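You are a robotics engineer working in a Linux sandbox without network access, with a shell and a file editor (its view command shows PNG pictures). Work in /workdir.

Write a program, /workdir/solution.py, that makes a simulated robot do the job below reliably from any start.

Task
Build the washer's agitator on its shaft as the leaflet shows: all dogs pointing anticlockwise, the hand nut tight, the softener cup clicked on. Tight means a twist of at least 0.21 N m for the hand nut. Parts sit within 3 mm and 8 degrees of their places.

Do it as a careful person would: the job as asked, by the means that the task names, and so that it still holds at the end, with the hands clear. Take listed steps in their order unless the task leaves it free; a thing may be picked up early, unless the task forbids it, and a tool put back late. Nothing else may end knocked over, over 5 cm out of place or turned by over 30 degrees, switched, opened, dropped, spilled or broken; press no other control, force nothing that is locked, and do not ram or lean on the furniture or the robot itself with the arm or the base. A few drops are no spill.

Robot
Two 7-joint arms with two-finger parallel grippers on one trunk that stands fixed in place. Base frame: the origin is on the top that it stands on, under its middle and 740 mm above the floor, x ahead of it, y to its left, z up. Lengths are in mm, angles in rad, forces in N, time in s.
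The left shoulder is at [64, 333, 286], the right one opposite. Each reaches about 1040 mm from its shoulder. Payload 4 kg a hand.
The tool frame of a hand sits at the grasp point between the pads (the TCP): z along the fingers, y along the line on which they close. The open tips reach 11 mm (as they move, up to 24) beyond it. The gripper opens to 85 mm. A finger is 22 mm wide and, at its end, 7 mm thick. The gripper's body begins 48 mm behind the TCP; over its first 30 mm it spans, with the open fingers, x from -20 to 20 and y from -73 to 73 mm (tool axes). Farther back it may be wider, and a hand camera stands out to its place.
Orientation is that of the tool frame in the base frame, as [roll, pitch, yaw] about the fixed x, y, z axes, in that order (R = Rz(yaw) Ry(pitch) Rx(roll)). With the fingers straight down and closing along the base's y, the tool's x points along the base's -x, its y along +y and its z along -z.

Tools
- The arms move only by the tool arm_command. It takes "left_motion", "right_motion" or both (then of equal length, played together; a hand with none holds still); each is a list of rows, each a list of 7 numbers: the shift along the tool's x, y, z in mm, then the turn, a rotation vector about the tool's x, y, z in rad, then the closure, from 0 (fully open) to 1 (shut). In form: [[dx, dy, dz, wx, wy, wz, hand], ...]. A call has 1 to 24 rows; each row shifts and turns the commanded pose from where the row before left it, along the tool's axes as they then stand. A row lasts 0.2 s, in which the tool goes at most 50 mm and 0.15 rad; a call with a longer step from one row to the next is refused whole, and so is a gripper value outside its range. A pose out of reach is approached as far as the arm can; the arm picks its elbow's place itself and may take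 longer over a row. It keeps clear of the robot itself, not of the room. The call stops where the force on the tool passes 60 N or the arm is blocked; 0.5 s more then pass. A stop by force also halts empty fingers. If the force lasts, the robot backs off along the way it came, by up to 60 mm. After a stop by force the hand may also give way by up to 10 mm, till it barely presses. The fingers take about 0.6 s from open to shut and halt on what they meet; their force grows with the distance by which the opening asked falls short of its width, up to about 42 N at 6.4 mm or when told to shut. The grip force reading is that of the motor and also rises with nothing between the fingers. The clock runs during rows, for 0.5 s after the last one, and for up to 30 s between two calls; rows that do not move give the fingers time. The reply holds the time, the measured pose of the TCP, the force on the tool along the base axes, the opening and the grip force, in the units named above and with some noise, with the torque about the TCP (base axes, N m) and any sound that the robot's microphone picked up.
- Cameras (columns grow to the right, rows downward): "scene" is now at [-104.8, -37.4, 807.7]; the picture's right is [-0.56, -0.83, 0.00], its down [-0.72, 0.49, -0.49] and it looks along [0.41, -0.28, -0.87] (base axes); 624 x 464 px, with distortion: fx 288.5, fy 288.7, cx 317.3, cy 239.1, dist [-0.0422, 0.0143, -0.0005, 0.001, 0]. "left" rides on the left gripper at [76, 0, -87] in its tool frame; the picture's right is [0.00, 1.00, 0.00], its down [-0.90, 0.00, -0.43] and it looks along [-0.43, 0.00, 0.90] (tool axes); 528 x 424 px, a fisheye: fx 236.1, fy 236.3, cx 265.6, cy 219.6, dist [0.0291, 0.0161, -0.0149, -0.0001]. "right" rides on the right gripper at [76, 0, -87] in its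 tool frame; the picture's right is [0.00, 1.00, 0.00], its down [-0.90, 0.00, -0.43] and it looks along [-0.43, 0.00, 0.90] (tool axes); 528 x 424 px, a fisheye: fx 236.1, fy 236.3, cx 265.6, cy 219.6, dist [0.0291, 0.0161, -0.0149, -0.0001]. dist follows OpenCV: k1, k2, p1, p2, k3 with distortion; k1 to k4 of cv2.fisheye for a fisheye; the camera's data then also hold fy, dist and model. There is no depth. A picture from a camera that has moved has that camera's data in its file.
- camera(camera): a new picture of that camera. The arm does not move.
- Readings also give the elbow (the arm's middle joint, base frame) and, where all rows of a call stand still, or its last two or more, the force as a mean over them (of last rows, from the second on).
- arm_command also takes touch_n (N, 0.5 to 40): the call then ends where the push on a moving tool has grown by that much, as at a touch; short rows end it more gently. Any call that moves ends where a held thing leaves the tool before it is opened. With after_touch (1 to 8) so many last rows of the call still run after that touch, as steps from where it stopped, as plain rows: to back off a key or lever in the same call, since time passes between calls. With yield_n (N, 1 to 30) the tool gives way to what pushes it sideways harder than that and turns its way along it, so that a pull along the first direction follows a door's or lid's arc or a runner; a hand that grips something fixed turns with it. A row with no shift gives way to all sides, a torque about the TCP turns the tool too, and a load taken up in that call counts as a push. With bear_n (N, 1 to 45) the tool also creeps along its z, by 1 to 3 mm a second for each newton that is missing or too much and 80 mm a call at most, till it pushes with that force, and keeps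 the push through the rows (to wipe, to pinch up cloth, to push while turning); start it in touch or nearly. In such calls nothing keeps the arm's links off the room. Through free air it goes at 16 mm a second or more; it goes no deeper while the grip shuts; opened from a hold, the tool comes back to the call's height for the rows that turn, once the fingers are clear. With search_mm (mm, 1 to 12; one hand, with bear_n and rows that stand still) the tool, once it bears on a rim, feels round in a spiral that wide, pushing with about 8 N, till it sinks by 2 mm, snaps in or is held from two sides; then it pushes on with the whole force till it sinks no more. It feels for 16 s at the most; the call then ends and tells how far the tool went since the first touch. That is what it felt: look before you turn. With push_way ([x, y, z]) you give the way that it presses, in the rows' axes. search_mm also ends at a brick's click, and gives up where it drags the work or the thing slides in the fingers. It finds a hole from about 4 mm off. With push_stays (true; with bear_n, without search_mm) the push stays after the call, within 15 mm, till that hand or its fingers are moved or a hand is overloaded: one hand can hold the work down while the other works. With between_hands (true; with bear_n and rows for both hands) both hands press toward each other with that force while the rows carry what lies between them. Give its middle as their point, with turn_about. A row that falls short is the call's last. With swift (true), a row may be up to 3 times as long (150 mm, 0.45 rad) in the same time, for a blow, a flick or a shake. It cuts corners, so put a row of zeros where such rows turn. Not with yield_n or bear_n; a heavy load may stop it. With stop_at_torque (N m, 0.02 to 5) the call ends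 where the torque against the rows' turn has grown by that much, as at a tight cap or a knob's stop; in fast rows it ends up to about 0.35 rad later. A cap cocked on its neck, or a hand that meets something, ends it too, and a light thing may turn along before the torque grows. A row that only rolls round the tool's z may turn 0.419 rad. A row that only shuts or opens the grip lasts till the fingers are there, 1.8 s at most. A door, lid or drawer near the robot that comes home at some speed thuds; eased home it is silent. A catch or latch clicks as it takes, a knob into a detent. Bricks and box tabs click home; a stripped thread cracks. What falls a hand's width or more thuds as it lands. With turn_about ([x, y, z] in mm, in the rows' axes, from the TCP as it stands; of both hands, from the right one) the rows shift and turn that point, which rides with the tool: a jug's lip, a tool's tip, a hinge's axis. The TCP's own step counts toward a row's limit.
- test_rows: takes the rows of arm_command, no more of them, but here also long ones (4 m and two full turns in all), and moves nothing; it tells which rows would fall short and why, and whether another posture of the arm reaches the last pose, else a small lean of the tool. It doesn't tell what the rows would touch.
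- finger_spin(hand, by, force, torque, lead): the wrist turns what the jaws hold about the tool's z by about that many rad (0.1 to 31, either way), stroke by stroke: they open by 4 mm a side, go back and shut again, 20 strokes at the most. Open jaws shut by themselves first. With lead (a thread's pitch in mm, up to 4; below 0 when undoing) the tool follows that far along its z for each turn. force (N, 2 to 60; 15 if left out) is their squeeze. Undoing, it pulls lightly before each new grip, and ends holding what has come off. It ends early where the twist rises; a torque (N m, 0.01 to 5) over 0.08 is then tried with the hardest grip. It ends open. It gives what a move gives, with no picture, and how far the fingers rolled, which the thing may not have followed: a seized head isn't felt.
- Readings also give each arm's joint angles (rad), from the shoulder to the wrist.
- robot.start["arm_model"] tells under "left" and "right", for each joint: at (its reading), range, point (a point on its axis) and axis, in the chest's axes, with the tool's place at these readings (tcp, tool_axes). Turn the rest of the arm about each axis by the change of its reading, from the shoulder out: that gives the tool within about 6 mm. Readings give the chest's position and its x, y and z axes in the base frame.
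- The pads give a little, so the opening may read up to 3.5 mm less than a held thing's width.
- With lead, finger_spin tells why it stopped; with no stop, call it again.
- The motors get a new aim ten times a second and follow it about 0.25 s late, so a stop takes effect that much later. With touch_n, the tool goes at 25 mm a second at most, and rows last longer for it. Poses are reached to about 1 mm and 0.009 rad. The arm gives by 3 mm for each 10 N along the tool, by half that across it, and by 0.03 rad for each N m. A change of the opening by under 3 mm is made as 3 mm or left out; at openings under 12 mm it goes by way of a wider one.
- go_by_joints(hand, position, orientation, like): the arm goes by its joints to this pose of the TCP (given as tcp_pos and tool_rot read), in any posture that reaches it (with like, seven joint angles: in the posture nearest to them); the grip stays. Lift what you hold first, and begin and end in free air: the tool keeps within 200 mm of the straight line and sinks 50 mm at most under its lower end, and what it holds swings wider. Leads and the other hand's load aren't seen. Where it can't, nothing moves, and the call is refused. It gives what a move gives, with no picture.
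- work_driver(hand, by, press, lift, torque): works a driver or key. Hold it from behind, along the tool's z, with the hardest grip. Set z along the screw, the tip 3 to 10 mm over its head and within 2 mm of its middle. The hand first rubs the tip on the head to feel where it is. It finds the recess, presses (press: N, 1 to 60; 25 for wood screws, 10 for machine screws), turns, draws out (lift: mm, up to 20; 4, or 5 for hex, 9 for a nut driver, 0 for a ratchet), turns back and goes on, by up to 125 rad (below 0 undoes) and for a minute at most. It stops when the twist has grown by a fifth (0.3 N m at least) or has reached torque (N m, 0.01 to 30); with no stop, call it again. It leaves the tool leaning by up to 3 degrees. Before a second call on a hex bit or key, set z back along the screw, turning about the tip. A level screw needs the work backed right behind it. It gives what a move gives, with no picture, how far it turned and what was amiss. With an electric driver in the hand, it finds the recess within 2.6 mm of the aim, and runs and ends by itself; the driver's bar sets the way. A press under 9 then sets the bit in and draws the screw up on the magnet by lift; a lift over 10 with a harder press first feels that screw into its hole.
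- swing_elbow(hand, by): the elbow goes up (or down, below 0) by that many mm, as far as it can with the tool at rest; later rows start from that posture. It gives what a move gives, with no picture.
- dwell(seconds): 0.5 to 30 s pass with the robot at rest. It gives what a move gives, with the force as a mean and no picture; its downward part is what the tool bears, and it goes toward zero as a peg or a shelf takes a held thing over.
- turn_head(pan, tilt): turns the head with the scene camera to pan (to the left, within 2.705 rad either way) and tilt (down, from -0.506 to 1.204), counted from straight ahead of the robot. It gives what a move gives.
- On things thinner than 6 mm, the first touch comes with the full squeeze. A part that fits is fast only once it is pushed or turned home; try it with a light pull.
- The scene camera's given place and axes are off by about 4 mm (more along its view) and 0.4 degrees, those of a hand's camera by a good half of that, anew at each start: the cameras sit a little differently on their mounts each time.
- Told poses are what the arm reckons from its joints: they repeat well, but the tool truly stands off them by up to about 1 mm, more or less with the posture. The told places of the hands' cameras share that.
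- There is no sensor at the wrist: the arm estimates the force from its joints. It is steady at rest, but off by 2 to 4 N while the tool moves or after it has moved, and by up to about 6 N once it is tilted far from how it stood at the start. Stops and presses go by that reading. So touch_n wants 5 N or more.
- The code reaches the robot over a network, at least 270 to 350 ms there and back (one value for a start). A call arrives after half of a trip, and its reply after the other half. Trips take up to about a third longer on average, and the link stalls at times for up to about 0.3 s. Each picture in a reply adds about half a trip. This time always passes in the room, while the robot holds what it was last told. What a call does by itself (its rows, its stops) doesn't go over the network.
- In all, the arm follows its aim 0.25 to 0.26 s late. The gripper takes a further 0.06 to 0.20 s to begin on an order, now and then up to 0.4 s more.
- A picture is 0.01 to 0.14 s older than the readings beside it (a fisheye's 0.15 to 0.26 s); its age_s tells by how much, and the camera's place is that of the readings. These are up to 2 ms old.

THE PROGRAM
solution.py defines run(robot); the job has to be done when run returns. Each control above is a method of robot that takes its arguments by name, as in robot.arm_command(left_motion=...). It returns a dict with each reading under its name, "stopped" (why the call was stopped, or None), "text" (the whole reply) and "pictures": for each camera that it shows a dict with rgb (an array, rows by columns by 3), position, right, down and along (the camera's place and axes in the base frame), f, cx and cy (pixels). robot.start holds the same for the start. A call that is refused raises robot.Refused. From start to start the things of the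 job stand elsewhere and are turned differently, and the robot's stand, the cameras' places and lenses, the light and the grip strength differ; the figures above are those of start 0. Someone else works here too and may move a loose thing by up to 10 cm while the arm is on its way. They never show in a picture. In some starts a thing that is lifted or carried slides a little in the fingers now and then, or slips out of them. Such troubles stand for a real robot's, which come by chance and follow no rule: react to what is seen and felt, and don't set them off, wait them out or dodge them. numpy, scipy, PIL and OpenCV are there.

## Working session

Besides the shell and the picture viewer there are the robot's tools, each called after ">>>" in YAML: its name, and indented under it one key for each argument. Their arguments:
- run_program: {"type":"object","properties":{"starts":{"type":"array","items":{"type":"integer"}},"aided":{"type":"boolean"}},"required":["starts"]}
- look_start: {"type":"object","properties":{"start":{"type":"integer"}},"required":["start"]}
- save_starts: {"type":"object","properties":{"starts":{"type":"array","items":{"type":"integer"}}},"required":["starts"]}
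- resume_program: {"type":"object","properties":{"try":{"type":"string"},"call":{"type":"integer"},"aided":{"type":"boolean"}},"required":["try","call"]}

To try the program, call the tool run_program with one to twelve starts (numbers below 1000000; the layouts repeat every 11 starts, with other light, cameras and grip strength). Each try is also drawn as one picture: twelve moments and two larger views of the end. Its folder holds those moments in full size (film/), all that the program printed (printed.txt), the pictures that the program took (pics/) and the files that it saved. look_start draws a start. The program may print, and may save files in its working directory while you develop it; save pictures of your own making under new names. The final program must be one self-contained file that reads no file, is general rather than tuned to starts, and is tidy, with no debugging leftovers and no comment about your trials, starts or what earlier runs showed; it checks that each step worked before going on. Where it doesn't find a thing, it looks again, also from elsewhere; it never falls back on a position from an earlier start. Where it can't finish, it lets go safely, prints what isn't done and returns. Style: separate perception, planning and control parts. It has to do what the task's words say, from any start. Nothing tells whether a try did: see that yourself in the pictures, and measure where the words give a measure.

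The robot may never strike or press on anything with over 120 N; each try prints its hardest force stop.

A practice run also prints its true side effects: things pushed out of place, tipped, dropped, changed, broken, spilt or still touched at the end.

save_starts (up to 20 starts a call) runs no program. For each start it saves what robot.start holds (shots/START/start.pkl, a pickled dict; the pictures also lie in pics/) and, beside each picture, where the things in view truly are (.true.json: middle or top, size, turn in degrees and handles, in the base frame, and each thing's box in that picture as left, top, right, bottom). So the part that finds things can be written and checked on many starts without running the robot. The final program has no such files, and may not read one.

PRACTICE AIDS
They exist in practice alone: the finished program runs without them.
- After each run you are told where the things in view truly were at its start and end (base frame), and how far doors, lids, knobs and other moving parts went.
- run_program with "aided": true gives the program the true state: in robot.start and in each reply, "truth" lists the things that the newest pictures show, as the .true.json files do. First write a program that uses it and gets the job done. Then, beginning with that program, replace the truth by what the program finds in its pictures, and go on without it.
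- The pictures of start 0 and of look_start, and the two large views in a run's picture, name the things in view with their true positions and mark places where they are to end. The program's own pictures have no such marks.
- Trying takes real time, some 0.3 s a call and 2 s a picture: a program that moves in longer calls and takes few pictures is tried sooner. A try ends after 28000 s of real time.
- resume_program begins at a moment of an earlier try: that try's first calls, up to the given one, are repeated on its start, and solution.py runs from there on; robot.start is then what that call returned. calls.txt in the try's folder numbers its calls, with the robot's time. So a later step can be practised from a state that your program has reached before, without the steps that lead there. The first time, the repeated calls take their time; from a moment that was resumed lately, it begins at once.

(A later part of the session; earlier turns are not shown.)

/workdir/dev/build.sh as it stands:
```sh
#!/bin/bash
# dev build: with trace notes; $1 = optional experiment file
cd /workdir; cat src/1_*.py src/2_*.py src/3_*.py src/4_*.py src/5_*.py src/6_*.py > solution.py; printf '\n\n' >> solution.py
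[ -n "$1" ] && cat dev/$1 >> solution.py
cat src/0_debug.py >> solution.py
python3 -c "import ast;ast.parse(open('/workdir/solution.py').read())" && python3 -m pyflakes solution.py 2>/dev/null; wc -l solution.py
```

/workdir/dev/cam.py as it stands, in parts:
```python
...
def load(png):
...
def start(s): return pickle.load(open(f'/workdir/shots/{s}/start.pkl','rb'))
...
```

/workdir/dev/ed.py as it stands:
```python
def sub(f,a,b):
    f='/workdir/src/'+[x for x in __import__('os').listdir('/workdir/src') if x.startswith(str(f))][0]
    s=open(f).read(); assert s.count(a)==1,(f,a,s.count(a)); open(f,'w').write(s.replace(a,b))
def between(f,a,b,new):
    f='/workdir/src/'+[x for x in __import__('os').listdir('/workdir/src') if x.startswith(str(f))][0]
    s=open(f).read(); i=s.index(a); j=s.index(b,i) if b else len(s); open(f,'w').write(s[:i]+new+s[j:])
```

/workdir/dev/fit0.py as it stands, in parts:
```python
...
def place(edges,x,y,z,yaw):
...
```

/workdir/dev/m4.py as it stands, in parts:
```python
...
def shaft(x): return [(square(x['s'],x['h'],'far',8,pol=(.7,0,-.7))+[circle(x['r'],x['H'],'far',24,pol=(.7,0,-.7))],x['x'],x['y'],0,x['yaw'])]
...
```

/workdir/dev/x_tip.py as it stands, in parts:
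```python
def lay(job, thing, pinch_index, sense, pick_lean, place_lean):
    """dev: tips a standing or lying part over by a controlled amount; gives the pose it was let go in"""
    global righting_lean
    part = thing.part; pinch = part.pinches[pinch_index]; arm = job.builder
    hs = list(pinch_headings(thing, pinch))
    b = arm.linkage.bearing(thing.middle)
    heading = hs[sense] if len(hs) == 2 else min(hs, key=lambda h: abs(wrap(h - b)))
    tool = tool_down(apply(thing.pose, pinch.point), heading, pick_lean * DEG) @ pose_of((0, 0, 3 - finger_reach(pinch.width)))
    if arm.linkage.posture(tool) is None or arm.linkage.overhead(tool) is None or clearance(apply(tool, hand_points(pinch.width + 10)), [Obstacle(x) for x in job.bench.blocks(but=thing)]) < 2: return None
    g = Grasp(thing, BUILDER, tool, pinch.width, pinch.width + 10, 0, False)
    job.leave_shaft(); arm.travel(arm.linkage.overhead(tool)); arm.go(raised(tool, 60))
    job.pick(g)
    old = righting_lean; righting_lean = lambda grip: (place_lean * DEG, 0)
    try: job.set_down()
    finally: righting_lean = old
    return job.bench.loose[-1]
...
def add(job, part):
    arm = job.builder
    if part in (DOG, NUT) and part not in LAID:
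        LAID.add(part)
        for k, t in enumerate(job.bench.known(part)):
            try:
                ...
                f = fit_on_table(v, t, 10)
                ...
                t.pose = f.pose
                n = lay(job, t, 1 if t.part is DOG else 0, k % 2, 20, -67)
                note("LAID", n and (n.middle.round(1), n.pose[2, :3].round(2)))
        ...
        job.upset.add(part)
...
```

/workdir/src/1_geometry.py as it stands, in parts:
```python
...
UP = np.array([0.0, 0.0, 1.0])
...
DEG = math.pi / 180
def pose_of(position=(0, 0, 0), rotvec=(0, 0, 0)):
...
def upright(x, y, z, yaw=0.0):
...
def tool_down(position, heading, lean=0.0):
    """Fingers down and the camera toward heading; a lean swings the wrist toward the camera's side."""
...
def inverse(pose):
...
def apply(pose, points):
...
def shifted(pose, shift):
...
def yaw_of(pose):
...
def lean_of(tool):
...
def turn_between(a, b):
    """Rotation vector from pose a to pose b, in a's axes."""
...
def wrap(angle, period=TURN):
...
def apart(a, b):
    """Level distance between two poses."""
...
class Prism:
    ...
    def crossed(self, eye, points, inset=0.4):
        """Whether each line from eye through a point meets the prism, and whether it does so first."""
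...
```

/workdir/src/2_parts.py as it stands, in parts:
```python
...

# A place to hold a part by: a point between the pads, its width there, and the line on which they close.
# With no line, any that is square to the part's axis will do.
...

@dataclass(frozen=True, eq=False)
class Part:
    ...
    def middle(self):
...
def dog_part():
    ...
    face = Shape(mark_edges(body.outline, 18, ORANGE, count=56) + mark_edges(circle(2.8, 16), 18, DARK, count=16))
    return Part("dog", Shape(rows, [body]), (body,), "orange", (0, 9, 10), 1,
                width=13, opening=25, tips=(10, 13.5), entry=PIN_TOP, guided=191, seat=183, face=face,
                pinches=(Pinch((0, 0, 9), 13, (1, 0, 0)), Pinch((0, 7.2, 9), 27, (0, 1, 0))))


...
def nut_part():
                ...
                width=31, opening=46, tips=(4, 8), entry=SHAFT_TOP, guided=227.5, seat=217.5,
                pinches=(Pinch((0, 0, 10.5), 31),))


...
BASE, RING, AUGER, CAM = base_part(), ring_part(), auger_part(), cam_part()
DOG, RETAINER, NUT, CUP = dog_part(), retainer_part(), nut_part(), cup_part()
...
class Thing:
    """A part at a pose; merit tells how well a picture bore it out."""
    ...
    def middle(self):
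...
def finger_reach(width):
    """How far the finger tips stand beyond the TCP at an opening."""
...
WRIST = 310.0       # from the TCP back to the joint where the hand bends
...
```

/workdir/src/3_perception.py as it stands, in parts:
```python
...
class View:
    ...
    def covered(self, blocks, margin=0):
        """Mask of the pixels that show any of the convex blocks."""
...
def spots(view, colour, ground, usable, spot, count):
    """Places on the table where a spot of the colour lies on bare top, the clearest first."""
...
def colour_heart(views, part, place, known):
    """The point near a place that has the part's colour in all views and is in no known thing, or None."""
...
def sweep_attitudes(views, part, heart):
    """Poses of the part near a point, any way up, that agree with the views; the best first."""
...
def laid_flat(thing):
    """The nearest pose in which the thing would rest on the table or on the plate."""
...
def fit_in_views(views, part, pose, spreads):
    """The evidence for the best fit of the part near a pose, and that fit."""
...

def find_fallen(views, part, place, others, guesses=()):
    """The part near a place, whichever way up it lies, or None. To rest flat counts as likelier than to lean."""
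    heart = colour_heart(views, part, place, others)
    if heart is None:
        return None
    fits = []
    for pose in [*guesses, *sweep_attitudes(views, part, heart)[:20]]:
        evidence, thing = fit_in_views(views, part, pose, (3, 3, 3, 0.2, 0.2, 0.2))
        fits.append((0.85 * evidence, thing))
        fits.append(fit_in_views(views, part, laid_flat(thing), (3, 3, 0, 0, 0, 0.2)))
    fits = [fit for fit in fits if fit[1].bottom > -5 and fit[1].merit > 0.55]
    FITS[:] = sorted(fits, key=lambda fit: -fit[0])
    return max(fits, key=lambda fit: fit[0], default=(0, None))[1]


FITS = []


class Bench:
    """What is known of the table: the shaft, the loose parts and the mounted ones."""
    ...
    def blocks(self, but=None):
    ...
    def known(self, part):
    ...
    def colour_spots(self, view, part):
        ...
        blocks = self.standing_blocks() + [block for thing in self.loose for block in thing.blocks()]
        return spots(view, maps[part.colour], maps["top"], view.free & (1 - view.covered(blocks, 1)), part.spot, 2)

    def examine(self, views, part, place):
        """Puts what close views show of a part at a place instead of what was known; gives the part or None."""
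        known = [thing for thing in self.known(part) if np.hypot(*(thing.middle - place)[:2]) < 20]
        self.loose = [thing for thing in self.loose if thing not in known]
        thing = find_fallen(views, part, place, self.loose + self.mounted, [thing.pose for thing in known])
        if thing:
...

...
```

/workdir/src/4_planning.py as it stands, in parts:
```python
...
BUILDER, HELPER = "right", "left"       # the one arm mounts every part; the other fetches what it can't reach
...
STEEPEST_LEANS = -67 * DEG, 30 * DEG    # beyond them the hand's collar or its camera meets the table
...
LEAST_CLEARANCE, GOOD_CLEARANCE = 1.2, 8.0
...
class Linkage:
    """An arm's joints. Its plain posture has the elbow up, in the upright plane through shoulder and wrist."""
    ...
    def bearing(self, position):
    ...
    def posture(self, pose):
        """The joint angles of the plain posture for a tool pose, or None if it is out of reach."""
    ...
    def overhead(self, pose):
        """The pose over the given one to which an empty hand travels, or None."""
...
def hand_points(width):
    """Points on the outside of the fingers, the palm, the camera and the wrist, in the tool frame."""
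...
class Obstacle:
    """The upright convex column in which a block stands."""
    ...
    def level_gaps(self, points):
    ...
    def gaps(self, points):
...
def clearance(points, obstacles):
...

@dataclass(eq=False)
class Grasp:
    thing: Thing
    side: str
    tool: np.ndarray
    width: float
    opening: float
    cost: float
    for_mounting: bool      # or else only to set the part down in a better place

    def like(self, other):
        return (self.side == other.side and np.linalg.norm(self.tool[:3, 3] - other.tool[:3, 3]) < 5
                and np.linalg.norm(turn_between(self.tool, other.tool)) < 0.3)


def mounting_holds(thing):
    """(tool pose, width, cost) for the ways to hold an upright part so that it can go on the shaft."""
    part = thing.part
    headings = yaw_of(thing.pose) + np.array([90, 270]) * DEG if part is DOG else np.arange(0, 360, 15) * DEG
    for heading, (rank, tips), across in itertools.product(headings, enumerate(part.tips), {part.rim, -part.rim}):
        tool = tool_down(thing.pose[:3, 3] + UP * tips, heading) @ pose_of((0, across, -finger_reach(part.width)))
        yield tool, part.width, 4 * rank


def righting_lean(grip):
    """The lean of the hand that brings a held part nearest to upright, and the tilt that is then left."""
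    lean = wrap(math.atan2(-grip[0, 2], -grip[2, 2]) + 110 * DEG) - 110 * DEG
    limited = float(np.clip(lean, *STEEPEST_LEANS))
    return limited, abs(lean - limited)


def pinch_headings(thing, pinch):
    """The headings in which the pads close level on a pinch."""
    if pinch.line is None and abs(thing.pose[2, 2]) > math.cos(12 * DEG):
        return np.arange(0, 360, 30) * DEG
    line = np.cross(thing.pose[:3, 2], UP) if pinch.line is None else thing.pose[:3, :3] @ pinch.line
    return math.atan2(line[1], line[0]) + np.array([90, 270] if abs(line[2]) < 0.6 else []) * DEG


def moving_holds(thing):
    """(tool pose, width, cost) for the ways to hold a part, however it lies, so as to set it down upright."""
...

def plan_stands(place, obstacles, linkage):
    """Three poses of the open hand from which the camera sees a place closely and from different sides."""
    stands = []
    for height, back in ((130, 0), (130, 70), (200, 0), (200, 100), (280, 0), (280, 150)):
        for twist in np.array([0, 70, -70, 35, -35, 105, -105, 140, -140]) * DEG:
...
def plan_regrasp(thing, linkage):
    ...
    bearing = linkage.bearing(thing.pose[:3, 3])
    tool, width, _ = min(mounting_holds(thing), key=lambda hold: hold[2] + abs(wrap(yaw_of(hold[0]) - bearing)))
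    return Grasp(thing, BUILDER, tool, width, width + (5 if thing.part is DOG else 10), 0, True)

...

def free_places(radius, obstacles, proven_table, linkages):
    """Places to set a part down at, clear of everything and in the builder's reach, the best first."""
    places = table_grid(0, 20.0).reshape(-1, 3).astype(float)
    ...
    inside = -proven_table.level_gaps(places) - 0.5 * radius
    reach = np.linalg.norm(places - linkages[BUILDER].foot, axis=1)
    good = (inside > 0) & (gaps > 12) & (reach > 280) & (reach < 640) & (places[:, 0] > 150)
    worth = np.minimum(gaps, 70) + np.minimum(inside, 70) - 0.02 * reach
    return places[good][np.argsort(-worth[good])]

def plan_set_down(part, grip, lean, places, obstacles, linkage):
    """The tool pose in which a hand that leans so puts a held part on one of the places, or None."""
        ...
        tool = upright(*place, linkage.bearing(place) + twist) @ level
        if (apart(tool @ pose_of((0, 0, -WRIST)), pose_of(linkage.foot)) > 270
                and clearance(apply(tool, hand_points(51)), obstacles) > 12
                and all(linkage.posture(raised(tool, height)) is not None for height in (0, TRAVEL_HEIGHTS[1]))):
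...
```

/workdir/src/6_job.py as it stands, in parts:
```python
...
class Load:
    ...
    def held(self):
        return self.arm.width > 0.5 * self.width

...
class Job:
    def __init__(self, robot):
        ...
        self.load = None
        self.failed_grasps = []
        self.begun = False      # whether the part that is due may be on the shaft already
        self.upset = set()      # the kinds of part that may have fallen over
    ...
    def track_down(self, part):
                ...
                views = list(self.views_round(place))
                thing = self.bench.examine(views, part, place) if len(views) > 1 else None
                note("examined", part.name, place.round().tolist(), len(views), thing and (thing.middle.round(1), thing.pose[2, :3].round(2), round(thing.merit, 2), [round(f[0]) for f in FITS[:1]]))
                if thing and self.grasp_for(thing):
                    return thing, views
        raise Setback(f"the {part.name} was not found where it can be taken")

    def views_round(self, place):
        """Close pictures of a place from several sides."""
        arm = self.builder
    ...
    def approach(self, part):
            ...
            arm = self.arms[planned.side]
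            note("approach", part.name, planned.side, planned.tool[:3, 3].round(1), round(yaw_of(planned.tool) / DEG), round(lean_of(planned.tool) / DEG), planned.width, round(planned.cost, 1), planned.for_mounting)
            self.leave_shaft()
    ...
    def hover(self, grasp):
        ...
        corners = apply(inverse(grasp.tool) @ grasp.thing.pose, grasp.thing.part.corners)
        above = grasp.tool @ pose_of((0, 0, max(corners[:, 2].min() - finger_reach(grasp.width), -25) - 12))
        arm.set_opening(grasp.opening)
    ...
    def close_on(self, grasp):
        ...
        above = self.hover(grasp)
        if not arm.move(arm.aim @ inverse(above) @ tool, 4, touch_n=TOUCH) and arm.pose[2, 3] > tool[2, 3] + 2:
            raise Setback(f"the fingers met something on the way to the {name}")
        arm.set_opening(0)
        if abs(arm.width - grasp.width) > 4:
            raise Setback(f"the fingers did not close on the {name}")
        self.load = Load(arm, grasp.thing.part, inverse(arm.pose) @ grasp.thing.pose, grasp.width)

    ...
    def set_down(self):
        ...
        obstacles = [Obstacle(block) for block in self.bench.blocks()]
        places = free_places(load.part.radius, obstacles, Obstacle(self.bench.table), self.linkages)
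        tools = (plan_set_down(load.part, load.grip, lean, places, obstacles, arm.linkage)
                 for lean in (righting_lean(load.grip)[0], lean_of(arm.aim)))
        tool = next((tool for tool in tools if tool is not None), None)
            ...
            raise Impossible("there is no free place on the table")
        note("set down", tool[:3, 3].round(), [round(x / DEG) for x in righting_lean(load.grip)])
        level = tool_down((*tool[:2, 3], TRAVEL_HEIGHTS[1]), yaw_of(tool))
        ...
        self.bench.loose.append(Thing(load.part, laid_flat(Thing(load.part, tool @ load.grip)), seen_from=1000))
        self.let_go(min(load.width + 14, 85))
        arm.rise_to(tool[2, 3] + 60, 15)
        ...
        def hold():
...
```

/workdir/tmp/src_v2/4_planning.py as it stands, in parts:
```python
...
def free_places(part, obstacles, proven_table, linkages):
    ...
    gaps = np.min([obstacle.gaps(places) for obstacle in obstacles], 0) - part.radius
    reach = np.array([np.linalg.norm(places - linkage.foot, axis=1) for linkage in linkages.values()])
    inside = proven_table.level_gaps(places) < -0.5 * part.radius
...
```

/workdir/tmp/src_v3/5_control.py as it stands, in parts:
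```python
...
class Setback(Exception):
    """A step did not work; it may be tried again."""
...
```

View /workdir/tmp/a.png

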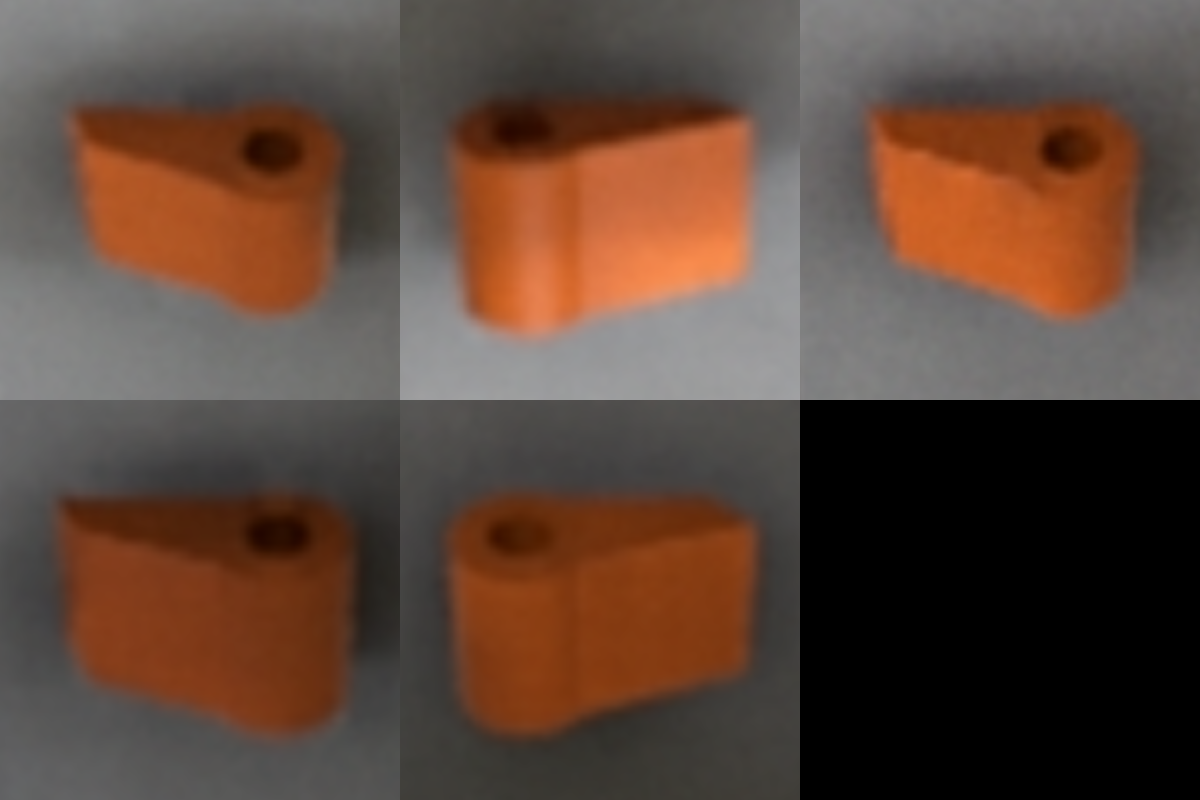

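```bash
cd /workdir; grep -v '^    ' runs/034_start50/trace.txt | grep -v '^carry' | sed -n '/^approach retainer/,$p' | cut -c1-200 | head -50;  grep -v '^    ' runs/034_start50/trace.txt | grep -m1 ^map;  grep -v '^    ' runs/028_start50/trace.txt | grep 'hand nut' | cut -c1-200; grep -v '^    ' runs/034_start50/trace.txt | grep -A2 'set down.*-67, [12]' | grep -v ^carry | cut -c1-150;  grep -v '^    ' runs/034_start50/trace.txt | grep 'examined dog' | cut -c1-130
```

```text
approach retainer right [ 405.  -446.7   29.7] -15 0 24 0.1 True
grip retainer [-0.9  -0.03 29.6 ] -15.1 1.0 moved [-0.34  0.37]
recheck None
lowered retainer [ 0.4  0.3 14.1] 215.6 False
recheck None
lowered retainer [ 0.3 -0.  13.9] 215.4 False
lowered retainer [-0.4  0.6  0. ] 201.5 True
confirm retainer [-0.4  0.7  0.2] 0.0 0.68
LAID None
LAYING DONE
examined hand nut [82.0, -74.0, 8.0] 1 None
searched [('softener cup', [222.0, 105.0], 0.95), ('hand nut', [82.0, -74.0], 1.0)]
examined hand nut [160.0, 90.0, 10.0] 3 None
searched [('softener cup', [222.0, 105.0], 0.95), ('hand nut', [82.0, -74.0], 1.0)]
examined hand nut [355.0, 440.0, 10.0] 0 None
examined hand nut [15.0, 290.0, 10.0] 1 None
searched [('softener cup', [222.0, 105.0], 0.95), ('hand nut', [82.0, -74.0], 1.0)]
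searched [('softener cup', [222.0, 105.0], 0.95), ('hand nut', [82.0, -74.0], 1.0)]
searched [('softener cup', [222.0, 105.0], 0.95), ('hand nut', [82.0, -74.0], 1.0)]
examined hand nut [-2.0, -305.0, 10.0] 1 None
searched [('softener cup', [222.0, 105.0], 0.95), ('hand nut', [82.0, -74.0], 1.0)]
searched [('softener cup', [222.0, 105.0], 0.95), ('hand nut', [82.0, -74.0], 1.0)]
examined hand nut [162.0, 115.0, 10.0] 3 None
searched [('softener cup', [222.0, 105.0], 0.95), ('hand nut', [82.0, -74.0], 1.0)]
examined hand nut [20.0, -375.0, 10.0] 2 None
SETBACK the hand nut was not found where it can be taken
examined hand nut [82.0, -74.0, 8.0] 1 None
searched [('softener cup', [222.0, 105.0], 0.95), ('hand nut', [82.0, -74.0], 1.0)]
examined hand nut [160.0, 88.0, 10.0] 3 None
searched [('softener cup', [222.0, 105.0], 0.95), ('hand nut', [82.0, -74.0], 1.0)]
examined hand nut [358.0, 442.0, 10.0] 0 None
examined hand nut [15.0, 292.0, 10.0] 1 None
searched [('softener cup', [222.0, 105.0], 0.95), ('hand nut', [82.0, -74.0], 1.0)]
examined hand nut [168.0, 60.0, 10.0] 3 None
searched [('softener cup', [222.0, 105.0], 0.95), ('hand nut', [82.0, -74.0], 1.0)]
searched [('softener cup', [222.0, 105.0], 0.95), ('hand nut', [82.0, -74.0], 1.0)]
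examined hand nut [-2.0, -305.0, 10.0] 1 None
searched [('softener cup', [222.0, 105.0], 0.95), ('hand nut', [82.0, -74.0], 1.0)]
examined hand nut [158.0, 110.0, 10.0] 3 None
searched [('softener cup', [222.0, 105.0], 0.95), ('hand nut', [82.0, -74.0], 1.0)]
searched [('softener cup', [222.0, 105.0], 0.95), ('hand nut', [82.0, -74.0], 1.0)]
examined hand nut [25.0, -378.0, 10.0] 2 (array([  30.9, -372.4,   16. ]), array([-1.,  0.,  0.]), np.float64(0.57), [30])
SETBACK the hand nut was not found where it can be taken
examined hand nut [82.0, -74.0, 8.0] 1 None
examined hand nut [31.0, -372.0, 16.0] 0 None
searched [('softener cup', [222.0, 105.0], 0.95), ('hand nut', [82.0, -74.0], 1.0), ('hand nut', [31.0, -372.0], np.float64(0.57))]
examined hand nut [162.0, 88.0, 10.0] 3 None
searched [('softener cup', [222.0, 105.0], 0.95), ('hand nut', [82.0, -74.0], 1.0), ('hand nut', [31.0, -372.0], np.float64(0.57))]
examined hand nut [355.0, 438.0, 10.0] 0 None
examined hand nut [20.0, 288.0, 10.0] 1 None
map [('dog', [393.0, -179.0], 1.0), ('dog', [379.0, -225.0], 1.0), ('dog', [405.0, -39.0], 0.86), ('thrust ring', [398.0, -327.0], 0.96), ('auger', [60.0, 146.0], 0.87), ('softener cup', [222.0, 105.0], 1.0), ('drive cam', [313.0, -42.0], 0.91), ('hand nut', [82.0, -74.0], 1.0), ('dog', [318.0, 133.0], 1.0), ('vaned base', [197.0, -616.0], 1.0), ('retainer', [406.0, -445.0], 1.0)]
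map [('dog', [393.0, -179.0], 1.0), ('dog', [380.0, -225.0], 1.0), ('dog', [406.0, -39.0], 0.88), ('thrust ring', [398.0, -327.0], 0.97), ('auger', [60.0, 146.0], 0.91), ('softener cup', [221.0, 105.0
approach hand nut right [ 88.6 -75.9  30. ] -15 35.2 False
grip hand nut [2.740e+00 3.000e-02 3.018e+01] -16.0 0.98 moved [-0.51 -0.48]
approach hand nut right [310.    0.   27.7] 60 0.1 True
grip hand nut [-0.04  0.1  27.2 ] -8.1 1.0 moved [ 0.01 -0.47]
lowered hand nut [-0.4 -0.4  7.6] 225.1 False
confirm hand nut [0.2 0.2 0.2] 0.0 0.87
set down [ 199. -598.   19.] [-67, 13]
SETBACK the part slipped out of the fingers
--
set down [ 309. -480.   18.] [-67, 13]
examined dog [350.0, -60.0, 5.0] 3 (array([345.2, -60.1,   6.2]), array([ 0.96, -0.16, -0.22]), np.float64(0.65), [109])
--
set down [308. -30.  19.] [-67, 13]
examined dog [195.0, -555.0, 9.0] 3 (array([ 192.3, -555.5,    5.7]), array([ 0.99, -0.14, -0.08]), np.float64(0.85), [143])
--
set down [306. -29.  18.] [-67, 23]
examined dog [170.0, -20.0, 9.0] 3 (array([170.3, -20.3,   8.9]), array([-0.1,  0. ,  1. ]), np.float64(0.88), [143])
examined dog [318.0, 132.0, 9.0] 3 (array([318., 132.,   9.]), array([0.06, 0.01, 1.  ]), np.float64(0.89), [160])
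examined dog [290.0, -20.0, 5.0] 3 (array([288.4, -18.3,   5.3]), array([-0.99, -0.17,  0.  ]), np.float64(0.61), [122])
examined dog [276.0, -520.0, 0.0] 3 (array([ 267.7, -519.9,    4.7]), array([ 0.97, -0.25,  0.  ]), np.float64(0.78), [119])
examined dog [350.0, -60.0, 5.0] 3 (array([345.2, -60.1,   6.2]), array([ 0.96, -0.16, -0.22]), np.float64(0.65), [109])
examined dog [334.0, -60.0, 0.0] 3 (array([340. , -59.2,   6.1]), array([-0.97, -0.25,  0.07]), np.float64(0.7), [118])
examined dog [195.0, -555.0, 9.0] 3 (array([ 192.3, -555.5,    5.7]), array([ 0.99, -0.14, -0.08]), np.float64(0.85), [143])
examined dog [170.0, -20.0, 9.0] 3 (array([170.7, -20.2,   9. ]), array([ 0., -0.,  1.]), np.float64(0.92), [186])
examined dog [192.0, -555.0, 5.0] 3 (array([ 194.6, -558.4,    5.3]), array([-0.99, -0.17, -0.  ]), np.float64(0.85), [156])
examined dog [310.0, -463.0, 9.0] 3 (array([ 309.5, -464.1,   10. ]), array([-0.05, -0.01,  1.  ]), np.float64(0.86), [168])
examined dog [294.0, -25.0, 9.0] 3 (array([292.1, -24.1,   9. ]), array([ 0., -0.,  1.]), np.float64(0.82), [182])
examined dog [194.0, -558.0, 5.0] 3 (array([ 194.9, -558.5,    4.7]), array([ 0.97, -0.25,  0.  ]), np.float64(0.69), [143])
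examined dog [170.0, -20.0, 9.0] 3 (array([170.3, -20.3,   8.9]), array([-0.1,  0. ,  1. ]), np.float64(0.88), [143])
examined dog [290.0, -20.0, 9.0] 3 (array([293.3, -24.5,   9. ]), array([ 0., -0.,  1.]), np.float64(0.91), [177])
examined dog [189.0, -38.0, 9.0] 3 (array([189.8, -38.8,   9. ]), array([-0.08, -0.01,  1.  ]), np.float64(0.81), [145])
examined dog [290.0, -20.0, 9.0] 3 (array([290. , -20.2,   9. ]), array([-0.,  0.,  1.]), np.float64(0.92), [199])
```

```bash
cd /workdir/dev; cat > e3.py <<'EOF'
from ed import *
between(2,"# A place to hold a part by","@dataclass(frozen=True, eq=False)",'''@dataclass(frozen=True)
class Pinch:
    """A way to hold a part so as to move it or to turn it over."""
    point: tuple                    # between the pads
    width: float
    line: tuple = None              # on which the pads close; with none, any that is square to the part's axis
    slant: float = 35 * DEG         # how far from level that line may be
    underside: tuple = (0, 0, -1)   # the side that the part is to be set down on
    cost: float = 0.0


''')
sub(2,'''    return Part("dog",''','''    # Lying on its front, a dog has its tip on the table, out of the pads' reach: it goes on its back first.
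    lengthwise, back = ((1, 7.3, 9), 27.5, (0.14, 0.99, 0), 12 * DEG), (-0.97, 0.25, 0)
    pinches = (Pinch((0, 0, 9), 13, (1, 0, 0)), Pinch(*lengthwise), Pinch(*lengthwise, back, 25),
               Pinch((0, 3, 9), 18, (0, 0, 1), underside=back, cost=25))
    return Part("dog",''')
sub(2,'''face=face,
                pinches=(Pinch((0, 0, 9), 13, (1, 0, 0)), Pinch((0, 7.2, 9), 27, (0, 1, 0))))''','''face=face,
                pinches=pinches)''')
between(3,"def find_fallen(","FITS = []",'''def find_fallen(views, part, place, others, guesses=()):
    """The part near a place, whichever way up it lies, or None. To rest flat counts as likelier than to lean."""
    heart = colour_heart(views, part, place, others)
    if heart is None:
        return None
    fits = []
    for pose in [*guesses, *sweep_attitudes(views, part, heart)[:20]]:
        evidence, leaning = fit_in_views(views, part, pose, (3, 3, 3, 0.2, 0.2, 0.2))
        flat = Thing(part, laid_flat(leaning))
        fits.append(fit_in_views(views, part, flat.pose, (3, 3, 0, 0, 0, 0.2)))
        if np.abs(np.vstack(flat.blocks()) - np.vstack(leaning.blocks())).max() > 4:
            fits.append((0.75 * evidence, leaning))
    fits = [fit for fit in fits if fit[0] > 20 * len(views) and fit[1].bottom > -5 and fit[1].merit > 0.55]
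    FITS[:] = sorted(fits, key=lambda fit: -fit[0])
    return max(fits, key=lambda fit: fit[0], default=(0, None))[1]


''')
sub(3,'''        return spots(view, maps[part.colour], maps["top"], view.free & (1 - view.covered(blocks, 1)), part.spot, 2)
''','''        found = spots(view, maps[part.colour], maps["top"], view.free & (1 - view.covered(blocks, 1)), part.spot, 6)
        table = cv2.convexHull(self.table[:, :2].astype(np.float32))
        return [place for place in found if cv2.pointPolygonTest(table, tuple(place[:2]), True) > -120][:2]
''')
between(4,"@dataclass(eq=False)\nclass Grasp:","def plan_stands(",'''@dataclass(eq=False)
class Grasp:
    thing: Thing
    side: str
    tool: np.ndarray
    pinch: Pinch
    opening: float
    cost: float
    for_mounting: bool      # or else only to set the part down in a better place

    def like(self, other):
        return (self.side == other.side and np.linalg.norm(self.tool[:3, 3] - other.tool[:3, 3]) < 5
                and np.linalg.norm(turn_between(self.tool, other.tool)) < 0.3)


def mounting_holds(thing):
    """(tool pose, pinch, cost) for the ways to hold an upright part so that it can go on the shaft."""
    part = thing.part
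    headings = yaw_of(thing.pose) + np.array([90, 270]) * DEG if part is DOG else np.arange(0, 360, 15) * DEG
    for heading, (rank, tips), across in itertools.product(headings, enumerate(part.tips), {part.rim, -part.rim}):
        tool = tool_down(thing.pose[:3, 3] + UP * tips, heading) @ pose_of((0, across, -finger_reach(part.width)))
        yield tool, part.pinches[0], 4 * rank


def righting_lean(grip, pinch):
    """The lean of the hand that brings a held part nearest to its new underside, and the tilt that is then left."""
    under = grip[:3, :3] @ pinch.underside
    lean = wrap(math.atan2(under[0], under[2]) + 110 * DEG) - 110 * DEG
    limited = float(np.clip(lean, *STEEPEST_LEANS))
    return limited, abs(lean - limited)


def pinch_headings(thing, pinch):
    """The headings in which the pads close level on a pinch."""
    if pinch.line is None and abs(thing.pose[2, 2]) > math.cos(12 * DEG):
        return np.arange(0, 360, 30) * DEG
    line = np.cross(thing.pose[:3, 2], UP) if pinch.line is None else thing.pose[:3, :3] @ pinch.line
    return math.atan2(line[1], line[0]) + np.array([90, 270] if abs(line[2]) < math.sin(pinch.slant) else []) * DEG


def moving_holds(thing):
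    """(tool pose, pinch, cost) for the ways to hold a part, however it lies, so as to set it down upright.

    On a low part the finger tips brush the table.
    """
    part, floor = thing.part, thing.bottom - 1.5
    for pinch in part.pinches:
        point, reach = apply(thing.pose, pinch.point), finger_reach(pinch.width)
        hand = hand_points(pinch.width + 4)
        fingers = hand[hand[:, 2] > -20]
        for heading, lean, slide, across, deepest in itertools.product(
                pinch_headings(thing, pinch), np.array([0, 10, 20, 30, -20, -35]) * DEG, (0, 4, 8, -4, -8),
                {part.rim, -part.rim}, (9, 5)):
            tool = tool_down(point, heading, lean) @ pose_of((slide, across, deepest - reach))
            depth = deepest - max(floor - apply(tool, fingers)[:, 2].min(), 0) / math.cos(lean)
            tool = tool @ pose_of((0, 0, depth - deepest))
            grip = inverse(tool) @ thing.pose
            inner = apply(inverse(grip), fingers)
            if depth < 3.5 or (not part.rim and any(solid.gaps(inner).min() < 0.3 for solid in part.shape.solids)):
                continue
            last_lean, tilt = righting_lean(grip, pinch)
            last = tool_down((0, 0, 0), 0, last_lean)
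            put = Thing(part, last @ grip)
            fall = put.bottom - min(put.bottom, apply(last, hand)[:, 2].min())
            yield tool, pinch, pinch.cost + 30 * max(tilt - 0.25, 0) + 10 * abs(lean) + 0.3 * abs(slide) + 1.5 * fall - depth


def plan_grasps(thing, obstacles, linkages, mountable):
    """The grasps of a part that are clear and in reach, the best first."""
    obstacles = [obstacle for obstacle in obstacles if obstacle.level_gaps(thing.middle[None])[0] < 300]
    for holds in (mounting_holds, moving_holds) if thing.standing else (moving_holds,):
        grasps, sides = [], (BUILDER,) if holds is mounting_holds else (BUILDER, HELPER)
        for tool, pinch, cost in holds(thing):
            direct = holds is mounting_holds and mountable(inverse(tool) @ thing.pose)
            openings = min(pinch.width + thing.part.opening - thing.part.width, 85), pinch.width + 7
            for slack, opening in enumerate(openings):
                gap = clearance(apply(tool, hand_points(opening)), obstacles)
                for side in sides if gap > LEAST_CLEARANCE else ():
                    twist = abs(wrap(yaw_of(tool) - linkages[side].bearing(tool[:3, 3])))
                    extra = 2 * slack + twist + 1.5 * max(GOOD_CLEARANCE - gap, 0) + 8 * (side == HELPER)
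                    grasps.append(Grasp(thing, side, tool, pinch, opening, cost + extra + 50 * (not direct), direct))
        for grasp in sorted(grasps, key=lambda grasp: grasp.cost):
            linkage = linkages[grasp.side]
            if linkage.posture(grasp.tool) is not None and linkage.overhead(grasp.tool) is not None:
                yield grasp


''')
sub(4,"((130, 0), (130, 70), (200, 0), (200, 100), (280, 0), (280, 150))","((120, -30), (120, 70), (120, -80), (200, -30), (200, 100), (280, 0), (280, 150))")
sub(4,'''    tool, width, _ = min(mounting_holds(thing), key=lambda hold: hold[2] + abs(wrap(yaw_of(hold[0]) - bearing)))
    return Grasp(thing, BUILDER, tool, width, width + (5 if thing.part is DOG else 10), 0, True)''','''    tool, pinch, _ = min(mounting_holds(thing), key=lambda hold: hold[2] + abs(wrap(yaw_of(hold[0]) - bearing)))
    return Grasp(thing, BUILDER, tool, pinch, pinch.width + (5 if thing.part is DOG else 10), 0, True)''')
sub(4,'''        if (apart(tool @ pose_of((0, 0, -WRIST)), pose_of(linkage.foot)) > 270
''','''        wrist = tool @ pose_of((0, 0, -WRIST))
        if (wrist[0, 3] > 130 and apart(wrist, pose_of(linkage.foot)) > 270
''')
sub(4,"def free_places(radius, obstacles, proven_table, linkages):","def free_places(radius, obstacles, proven_table, linkage, used):")
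sub(4,"np.linalg.norm(places - linkages[BUILDER].foot, axis=1)","np.linalg.norm(places - linkage.foot, axis=1)")
sub(4,'''    return places[good][np.argsort(-worth[good])]''','''    worth -= sum(60 * (np.hypot(*(places - place).T[:2]) < 60) for place in used)
    return places[good][np.argsort(-worth[good])]''')
sub(4,"clear of everything and in the builder's reach, the best first.","clear of everything and in the arm's reach; the best and unused first.")
sub(6,"    width: float\n\n    @property\n    def pose","    pinch: Pinch\n\n    @property\n    def pose")
sub(6,"0.5 * self.width","0.5 * self.pinch.width")
sub(6,"finger_reach(grasp.width)","finger_reach(grasp.pinch.width)")
sub(6,"arm.pose[2, 3] > tool[2, 3] + 2:","arm.pose[2, 3] > tool[2, 3] + (2 if grasp.for_mounting else 4):")
sub(6,"abs(arm.width - grasp.width) > 4","abs(arm.width - grasp.pinch.width) > 4")
sub(6,"grasp.thing.pose, grasp.width)","grasp.thing.pose, grasp.pinch)")
sub(6,"planned.width,","planned.pinch.width,")
sub(6,"Obstacle(self.bench.table), self.linkages)","Obstacle(self.bench.table), self.builder.linkage, self.used_places)")
sub(6,"(righting_lean(load.grip)[0], lean_of(arm.aim))","(righting_lean(load.grip, load.pinch)[0], lean_of(arm.aim))")
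sub(6,"for x in righting_lean(load.grip)])","for x in righting_lean(load.grip, load.pinch)])\n        self.used_places.append(Thing(load.part, tool @ load.grip).middle)")
sub(6,"min(load.width + 14, 85)","min(load.pinch.width + 14, 85)")
sub(6,"        self.failed_grasps = []\n","        self.failed_grasps, self.used_places = [], []\n")
sub(6,'''                thing = self.bench.examine(views, part, place) if len(views) > 1 else None
''','''                thing = self.bench.examine(views, part, place)
''')
sub(6,'''                    return thing, views
        raise Setback(f"the {part.name} was not found where it can be taken")
''','''                    return thing, views
        failure = Setback if self.failed_grasps else Impossible
        self.failed_grasps.clear()
        raise failure(f"the {part.name} was not found where it can be taken")
''')
sub(3,'''        self.loose = [thing for thing in self.loose if thing not in known]
''','''        if len(views) < 2:
            return known[0] if known else None
        self.loose = [thing for thing in self.loose if thing not in known]
''')
EOF
python3 e3.py; python3 - <<'EOF'
import re
s=open('x_tip.py').read()
s=s.replace("pinch_index, sense,","pinch, sense,").replace(" pinch = part.pinches[pinch_index];","").replace("Grasp(thing, BUILDER, tool, pinch.width,","Grasp(thing, BUILDER, tool, pinch,").replace("lambda grip: (","lambda grip, pinch: (").replace("1 if t.part is DOG else 0, k % 2","t.part.pinches[1 if t.part is DOG else 0], k % 2").replace("0, 0, 3 - finger","0, 0, 5 - finger")
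open('x_tip.py','w').write(s)
EOF
cat > t29.py <<'EOF'
from lib import *
st=pickle.load(open('/workdir/shots/8/start.pkl','rb'))
LK={s:Linkage(st,s) for s in ('left','right')}
b=Bench(); b.shaft=upright(200,-250,0,0); b.mounted=[Thing(p,upright(200,-250,p.seat)) for p in (BASE,RING,AUGER,CAM)]
b.places_seen=[np.array(p) for p in ([400,200,0],[400,-500,0],[120,200,0])]
obs=[Obstacle(x) for x in b.blocks()]
def lying(part,x,y,yaw,tip,roll=0,z=0):
    t=Thing(part,upright(0,0,0,yaw*DEG)@pose_of(rotvec=(0,tip*DEG,0))@upright(0,0,0,roll*DEG)); t.pose=shifted(t.pose,(x-t.middle[0],y-t.middle[1],z-t.bottom)); return t
if __name__=='__main__':
  for nm,t in [('mast',lying(DOG,68,-62,179,0)),('plate',lying(DOG,234,-115,99,0)),('A',lying(DOG,300,0,30,90,-9.8)),('B',lying(DOG,300,0,30,-90,14.5)),('Aback',lying(DOG,300,0,230,90,-9.8)),('Amast',lying(DOG,94,6,-33,90,-9.8)),('Aplate',lying(DOG,305,-145,230,90,-9.8,12)),('Bedge',lying(DOG,338,-200,0,-90,14.5)),('ud',lying(DOG,300,0,30,180)),('nutside',lying(NUT,345,-173,100,90)),('nutmast',lying(NUT,82,-74,100,0)),('nutud',lying(NUT,345,-173,100,180)),('retud',lying(RETAINER,342,0,100,180)),('camud',lying(CAM,342,0,100,180)),('cupside',lying(CUP,342,0,100,90)),('base',lying(BASE,342,80,100,116)),('aug',lying(AUGER,30,130,0,0))]:
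    t0=time.time(); g=next(plan_grasps(t,obs,LK,lambda g:True),None); S=[s[:3,3].round().tolist() for s in plan_stands(t.middle,obs,LK['right'])]
    if g is None: print(nm,None,S); continue
    grip=inverse(g.tool)@t.pose; ll,tl=righting_lean(grip,g.pinch); t1=time.time()
    sd=plan_set_down(t.part,grip,ll,free_places(t.part.radius,obs,Obstacle(b.table),LK['right'],[]),obs,LK[g.side])
    print(nm,g.side,'hd',round(yaw_of(g.tool)/DEG),'lean',round(lean_of(g.tool)/DEG),'z',g.tool[2,3].round(1),'w',g.pinch.width,g.opening,g.pinch.underside,'cost',round(g.cost,1),'pinch',apply(grip,g.pinch.point).round(1),'last',round(ll/DEG),round(tl/DEG),'place',sd is not None and sd[:3,3].round(),round(t1-t0,1),round(time.time()-t1,1),len(S))
EOF
python3 t29.py; python3 t33.py 033_start44 033_start51 033_start50 027_start12 027_start18 | cut -c1-170
```

```text
mast left hd -91 lean 20 z 25.2 w 13 25 (0, 0, -1) cost 61.8 pinch [-8.   0.  20.1] last 20 0 place [197. -22.  25.] 1.6 0.0 3
plate right hd 9 lean 0 z 38.0 w 13 25 (0, 0, -1) cost 13.9 pinch [-0.  0. 29.] last 0 0 place [186. -14.  38.] 0.1 0.0 3
A right hd -60 lean 30 z 25.0 w 18 30 (-0.97, 0.25, 0) cost 101.9 pinch [ 4.  -0.  19.6] last -67 59 place [210. -26.  20.] 0.4 0.0 3
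B right hd -150 lean 10 z 23.7 w 27.5 39.5 (0, 0, -1) cost 50.7 pinch [-4.   0.  18.9] last -67 13 place [206. -24.  21.] 1.0 0.0 3
Aback right hd 140 lean 30 z 25.0 w 18 30 (-0.97, 0.25, 0) cost 101.4 pinch [ 4.  -0.  19.6] last -67 59 place [210. -26.  20.] 0.3 0.0 3
Amast None [[123.0, 13.0, 120.0], [157.0, -24.0, 120.0], [102.0, 86.0, 120.0]]
Aplate right hd 140 lean 0 z 37.4 w 18 30 (-0.97, 0.25, 0) cost 120.1 pinch [ 0.   0.  19.4] last -67 89 place [206. -24.  26.] 0.4 0.0 3
Bedge right hd 0 lean 0 z 22.1 w 27.5 39.5 (-0.97, 0.25, 0) cost 72.6 pinch [-8.   0.  16.4] last 0 0 place [185. -14.  22.] 1.0 0.0 3
ud right hd -142 lean 10 z 23.7 w 27.5 39.5 (-0.97, 0.25, 0) cost 74.3 pinch [-4.   0.  15.6] last -67 13 place [202. -23.  18.] 1.3 0.0 3
nutside None [[371.0, -159.0, 120.0], [340.0, -143.0, 120.0], [368.0, -193.0, 120.0]]
nutmast left hd -90 lean 10 z 24.9 w 31 46 (0, 0, -1) cost 50.8 pinch [ 0.   0.  14.7] last 10 0 place [192. -21.  25.] 3.5 0.0 3
nutud right hd 0 lean 20 z 24.2 w 31 46 (0, 0, -1) cost 90.3 pinch [-0.  -0.  18.8] last -67 93 place [205. -24.  24.] 2.0 0.0 3
retud right hd 60 lean 30 z 19.2 w 75.5 85 (0, 0, -1) cost 82.4 pinch [-0.  -0.   5.7] last -67 83 place [201.  -3.  41.] 3.8 0.0 3
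camud right hd 60 lean 0 z 22.4 w 24 35 (0, 0, -1) cost 95.6 pinch [ 0.  -0.  17.9] last -67 113 place [199.  -2.  40.] 0.3 0.0 3
cupside right hd 100 lean 10 z 63.6 w 36 52 (0, 0, -1) cost 45.9 pinch [-8.   0.  14.2] last -67 13 place [211.  -1. 110.] 0.1 0.0 3
base right hd 100 lean 30 z 54.2 w 43 66 (0, 0, -1) cost 49.4 pinch [ 0.   0.  13.3] last -67 19 place [243.  66. 181.] 0.3 0.0 3
aug right hd 90 lean 0 z 100.4 w 4.5 20.0 (0, 0, -1) cost 0.0 pinch [  0.  -44.7  16.4] last 0 0 place [247.  45. 100.] 0.1 0.0 3
033_start44 dog ([167.0, 42.0, 5.0], 90) -> [167.8  41.8   7.2] A [-0.95 -0.05  0.31] bottom -1.4 merit 0.77 ev 110 [('B', 107), ('B', 106)] 1.7
033_start44 dog ([268.0, 82.0, 5.0], 90) -> [268.4  81.9   4.7] B [ 0.97 -0.25 -0.  ] bottom 0.0 merit 0.73 ev 96 [('A', 93), ('A', 91)] 1.6
033_start44 dog ([329.0, 43.0, 5.0], 90) -> [330.   42.5   6.3] B [ 0.95 -0.12 -0.3 ] bottom -1.7 merit 0.74 ev 101 [('A', 97), ('A', 96)] 1.6
033_start44 dog ([292.0, 182.0, 5.0], 90) -> [291.5 182.5   5.9] B [ 0.94 -0.17  0.28] bottom -1.7 merit 0.84 ev 119 [('A', 114), ('A', 114)] 1.6
033_start44 hand nut ([374.0, -42.0, 15.0], 90) -> [373.8 -41.1  16. ] side [-1.  0.  0.] bottom 0.0 merit 0.75 ev 128 [('side', 83), ('side', 83)] 1.0
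033_start51 dog None -> [185.7  45.3   5.8] A [-0.95 -0.01  0.3 ] bottom -3.0 merit 0.77 ev 112 [('B', 112), ('B', 101)] 1.7
033_start51 dog ([369.0, -21.0, 5.0], 90) -> [368.6 -21.    4.7] B [ 0.97 -0.25  0.  ] bottom 0.0 merit 0.81 ev 133 [('A', 110), ('A', 109)] 1.6
033_start51 dog ([250.0, -40.0, 9.0], 0) -> [249.1 -40.    9. ] up [-0. -0.  1.] bottom -0.0 merit 0.98 ev 199 [('down', 77), ('down', 77)] 1.6
033_start51 dog ([348.0, 180.0, 5.0], 90) -> [347.6 179.6   4.7] B [ 0.97 -0.25  0.  ] bottom 0.0 merit 0.8 ev 141 [('A', 101), ('A', 95)] 1.6
033_start50 dog ([290.0, -20.0, 9.0], 0) -> [290.  -20.2   9. ] up [-0. -0.  1.] bottom -0.0 merit 0.89 ev 184 [('down', 89), ('down', 89)] 1.6
033_start50 dog ([191.0, -40.0, 9.0], 0) -> [190.1 -40.1   9. ] up [0. 0. 1.] bottom 0.0 merit 0.76 ev 166 [] 1.6
027_start12 drive cam None
027_start12 dog ([340.0, 74.0, 5.0], 90) -> [339.2  72.9   5.3] A [-0.99 -0.17  0.  ] bottom 0.0 merit 0.74 ev 118 [('B', 112), ('B', 112)] 1.6
027_start12 dog ([333.0, -47.0, 9.0], 180) -> [331.9 -48.2   9. ] down [-0.  0. -1.] bottom 0.0 merit 0.95 ev 199 [('up', 124), ('up', 124)] 1.9
027_start12 dog ([284.0, -10.0, 9.0], 0) -> [282.8 -11.3   9. ] up [0. 0. 1.] bottom 0.0 merit 0.95 ev 199 [('down', 89), ('down', 89)] 1.7
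027_start18 dog ([51.0, 36.0, 5.0], 90) -> [50.4 35.7  4.7] B [ 0.97 -0.25  0.  ] bottom 0.0 merit 0.91 ev 152 [('A', 145), ('A', 145)] 1.7
027_start18 dog ([161.0, -1.0, 5.0], 90) -> [160.1  -1.7   5.3] A [-0.99 -0.17  0.  ] bottom 0.0 merit 0.95 ev 170 [('B', 151), ('B', 151)] 1.7
027_start18 retainer ([366.0, -70.0, 8.0], 180) -> [365.1 -69.5   8. ] down [ 0. -0. -1.] bottom 0.0 merit 1.0 ev 239 [('up', 128)] 1.5
027_start18 hand nut ([237.0, 56.0, 9.0], 180) -> [236.   56.2   8.5] down [-0. -0. -1.] bottom 0.0 merit 0.86 ev 212 [('up', 142), ('up', 124)] 1.1
027_start18 softener cup ([417.0, 160.0, 51.0], 150) -> [416.2 159.9  51. ] down [-0.5   0.   -0.87] bottom 0.0 merit 0.98 ev 179 [] 2.5
```

```bash
cd /workdir/dev; cat > e4.py <<'EOF'
from ed import *
sub(2,"# the side that the part is to be set down on","# the side that the part is to be set down on; with none, the one it lay on")
sub(2,"pinches=(Pinch((0, 0, 10.5), 31),))","pinches=(Pinch((0, 0, 10.5), 31), Pinch((0, 0, 8.5), 17, (0, 0, 1), underside=None, cost=25)))")
sub(4,'''def righting_lean(grip, pinch):
    """The lean of the hand that brings a held part nearest to its new underside, and the tilt that is then left."""
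''','''def righting_lean(grip, pinch, lean):
    """From a lean, the one that brings a held part nearest to its new underside, and the tilt that is then left."""
    if pinch.underside is None:
        return lean, 0.0
''')
sub(4,"righting_lean(grip, pinch)\n","righting_lean(grip, pinch, lean)\n")
sub(4,'''            inner = apply(inverse(grip), fingers)
            if depth < 3.5 or (not part.rim and any(solid.gaps(inner).min() < 0.3 for solid in part.shape.solids)):
''','''            behind, inner = apply(inverse(grip), (0, 0, -3000)), apply(inverse(grip), fingers)
            if depth < 3.5 or (not part.rim and any(each.crossed(behind, inner)[1].any() for each in part.shape.solids)):
''')
sub(6,"(righting_lean(load.grip, load.pinch)[0], lean_of(arm.aim))","(righting_lean(load.grip, load.pinch, lean_of(arm.aim))[0], lean_of(arm.aim))")
sub(6,"for x in righting_lean(load.grip, load.pinch)])","for x in righting_lean(load.grip, load.pinch, lean_of(arm.aim))])")
EOF
python3 e4.py; sed -i 's/righting_lean(grip,g.pinch)/righting_lean(grip,g.pinch,lean_of(g.tool))/' t29.py; sed -i 's/lambda grip, pinch:/lambda grip, pinch, lean:/' x_tip.py; python3 t29.py | grep 'nut\|cam\|ret\|cup\|base'; ./build.sh x_tip.py
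```

```text
nutside right hd 10 lean 0 z 31.4 w 17 32 None cost 67.5 pinch [-4.   0.  15.4] last 0 0 place [188. -17.  31.] 1.0 0.0 3
nutmast left hd -90 lean 10 z 24.9 w 31 46 (0, 0, -1) cost 50.8 pinch [ 0.   0.  14.7] last 10 0 place [192. -21.  25.] 3.0 0.0 3
nutud right hd 0 lean 20 z 24.2 w 31 46 (0, 0, -1) cost 90.3 pinch [-0.  -0.  18.8] last -67 93 place [205. -24.  24.] 1.8 0.0 3
retud right hd 60 lean 30 z 19.2 w 75.5 85 (0, 0, -1) cost 82.4 pinch [-0.  -0.   5.7] last -67 83 place [201.  -3.  41.] 2.5 0.0 3
camud None [[361.0, 23.0, 120.0], [327.0, 26.0, 120.0], [370.0, -11.0, 120.0]]
cupside right hd 100 lean 10 z 64.3 w 36 52 (0, 0, -1) cost 44.8 pinch [-4.   0.  14.2] last -67 13 place [212.  -2. 106.] 0.1 0.0 3
base right hd 100 lean 30 z 54.2 w 43 66 (0, 0, -1) cost 49.4 pinch [ 0.   0.  13.3] last -67 19 place [243.  66. 181.] 0.2 0.0 3
1994 solution.py
```

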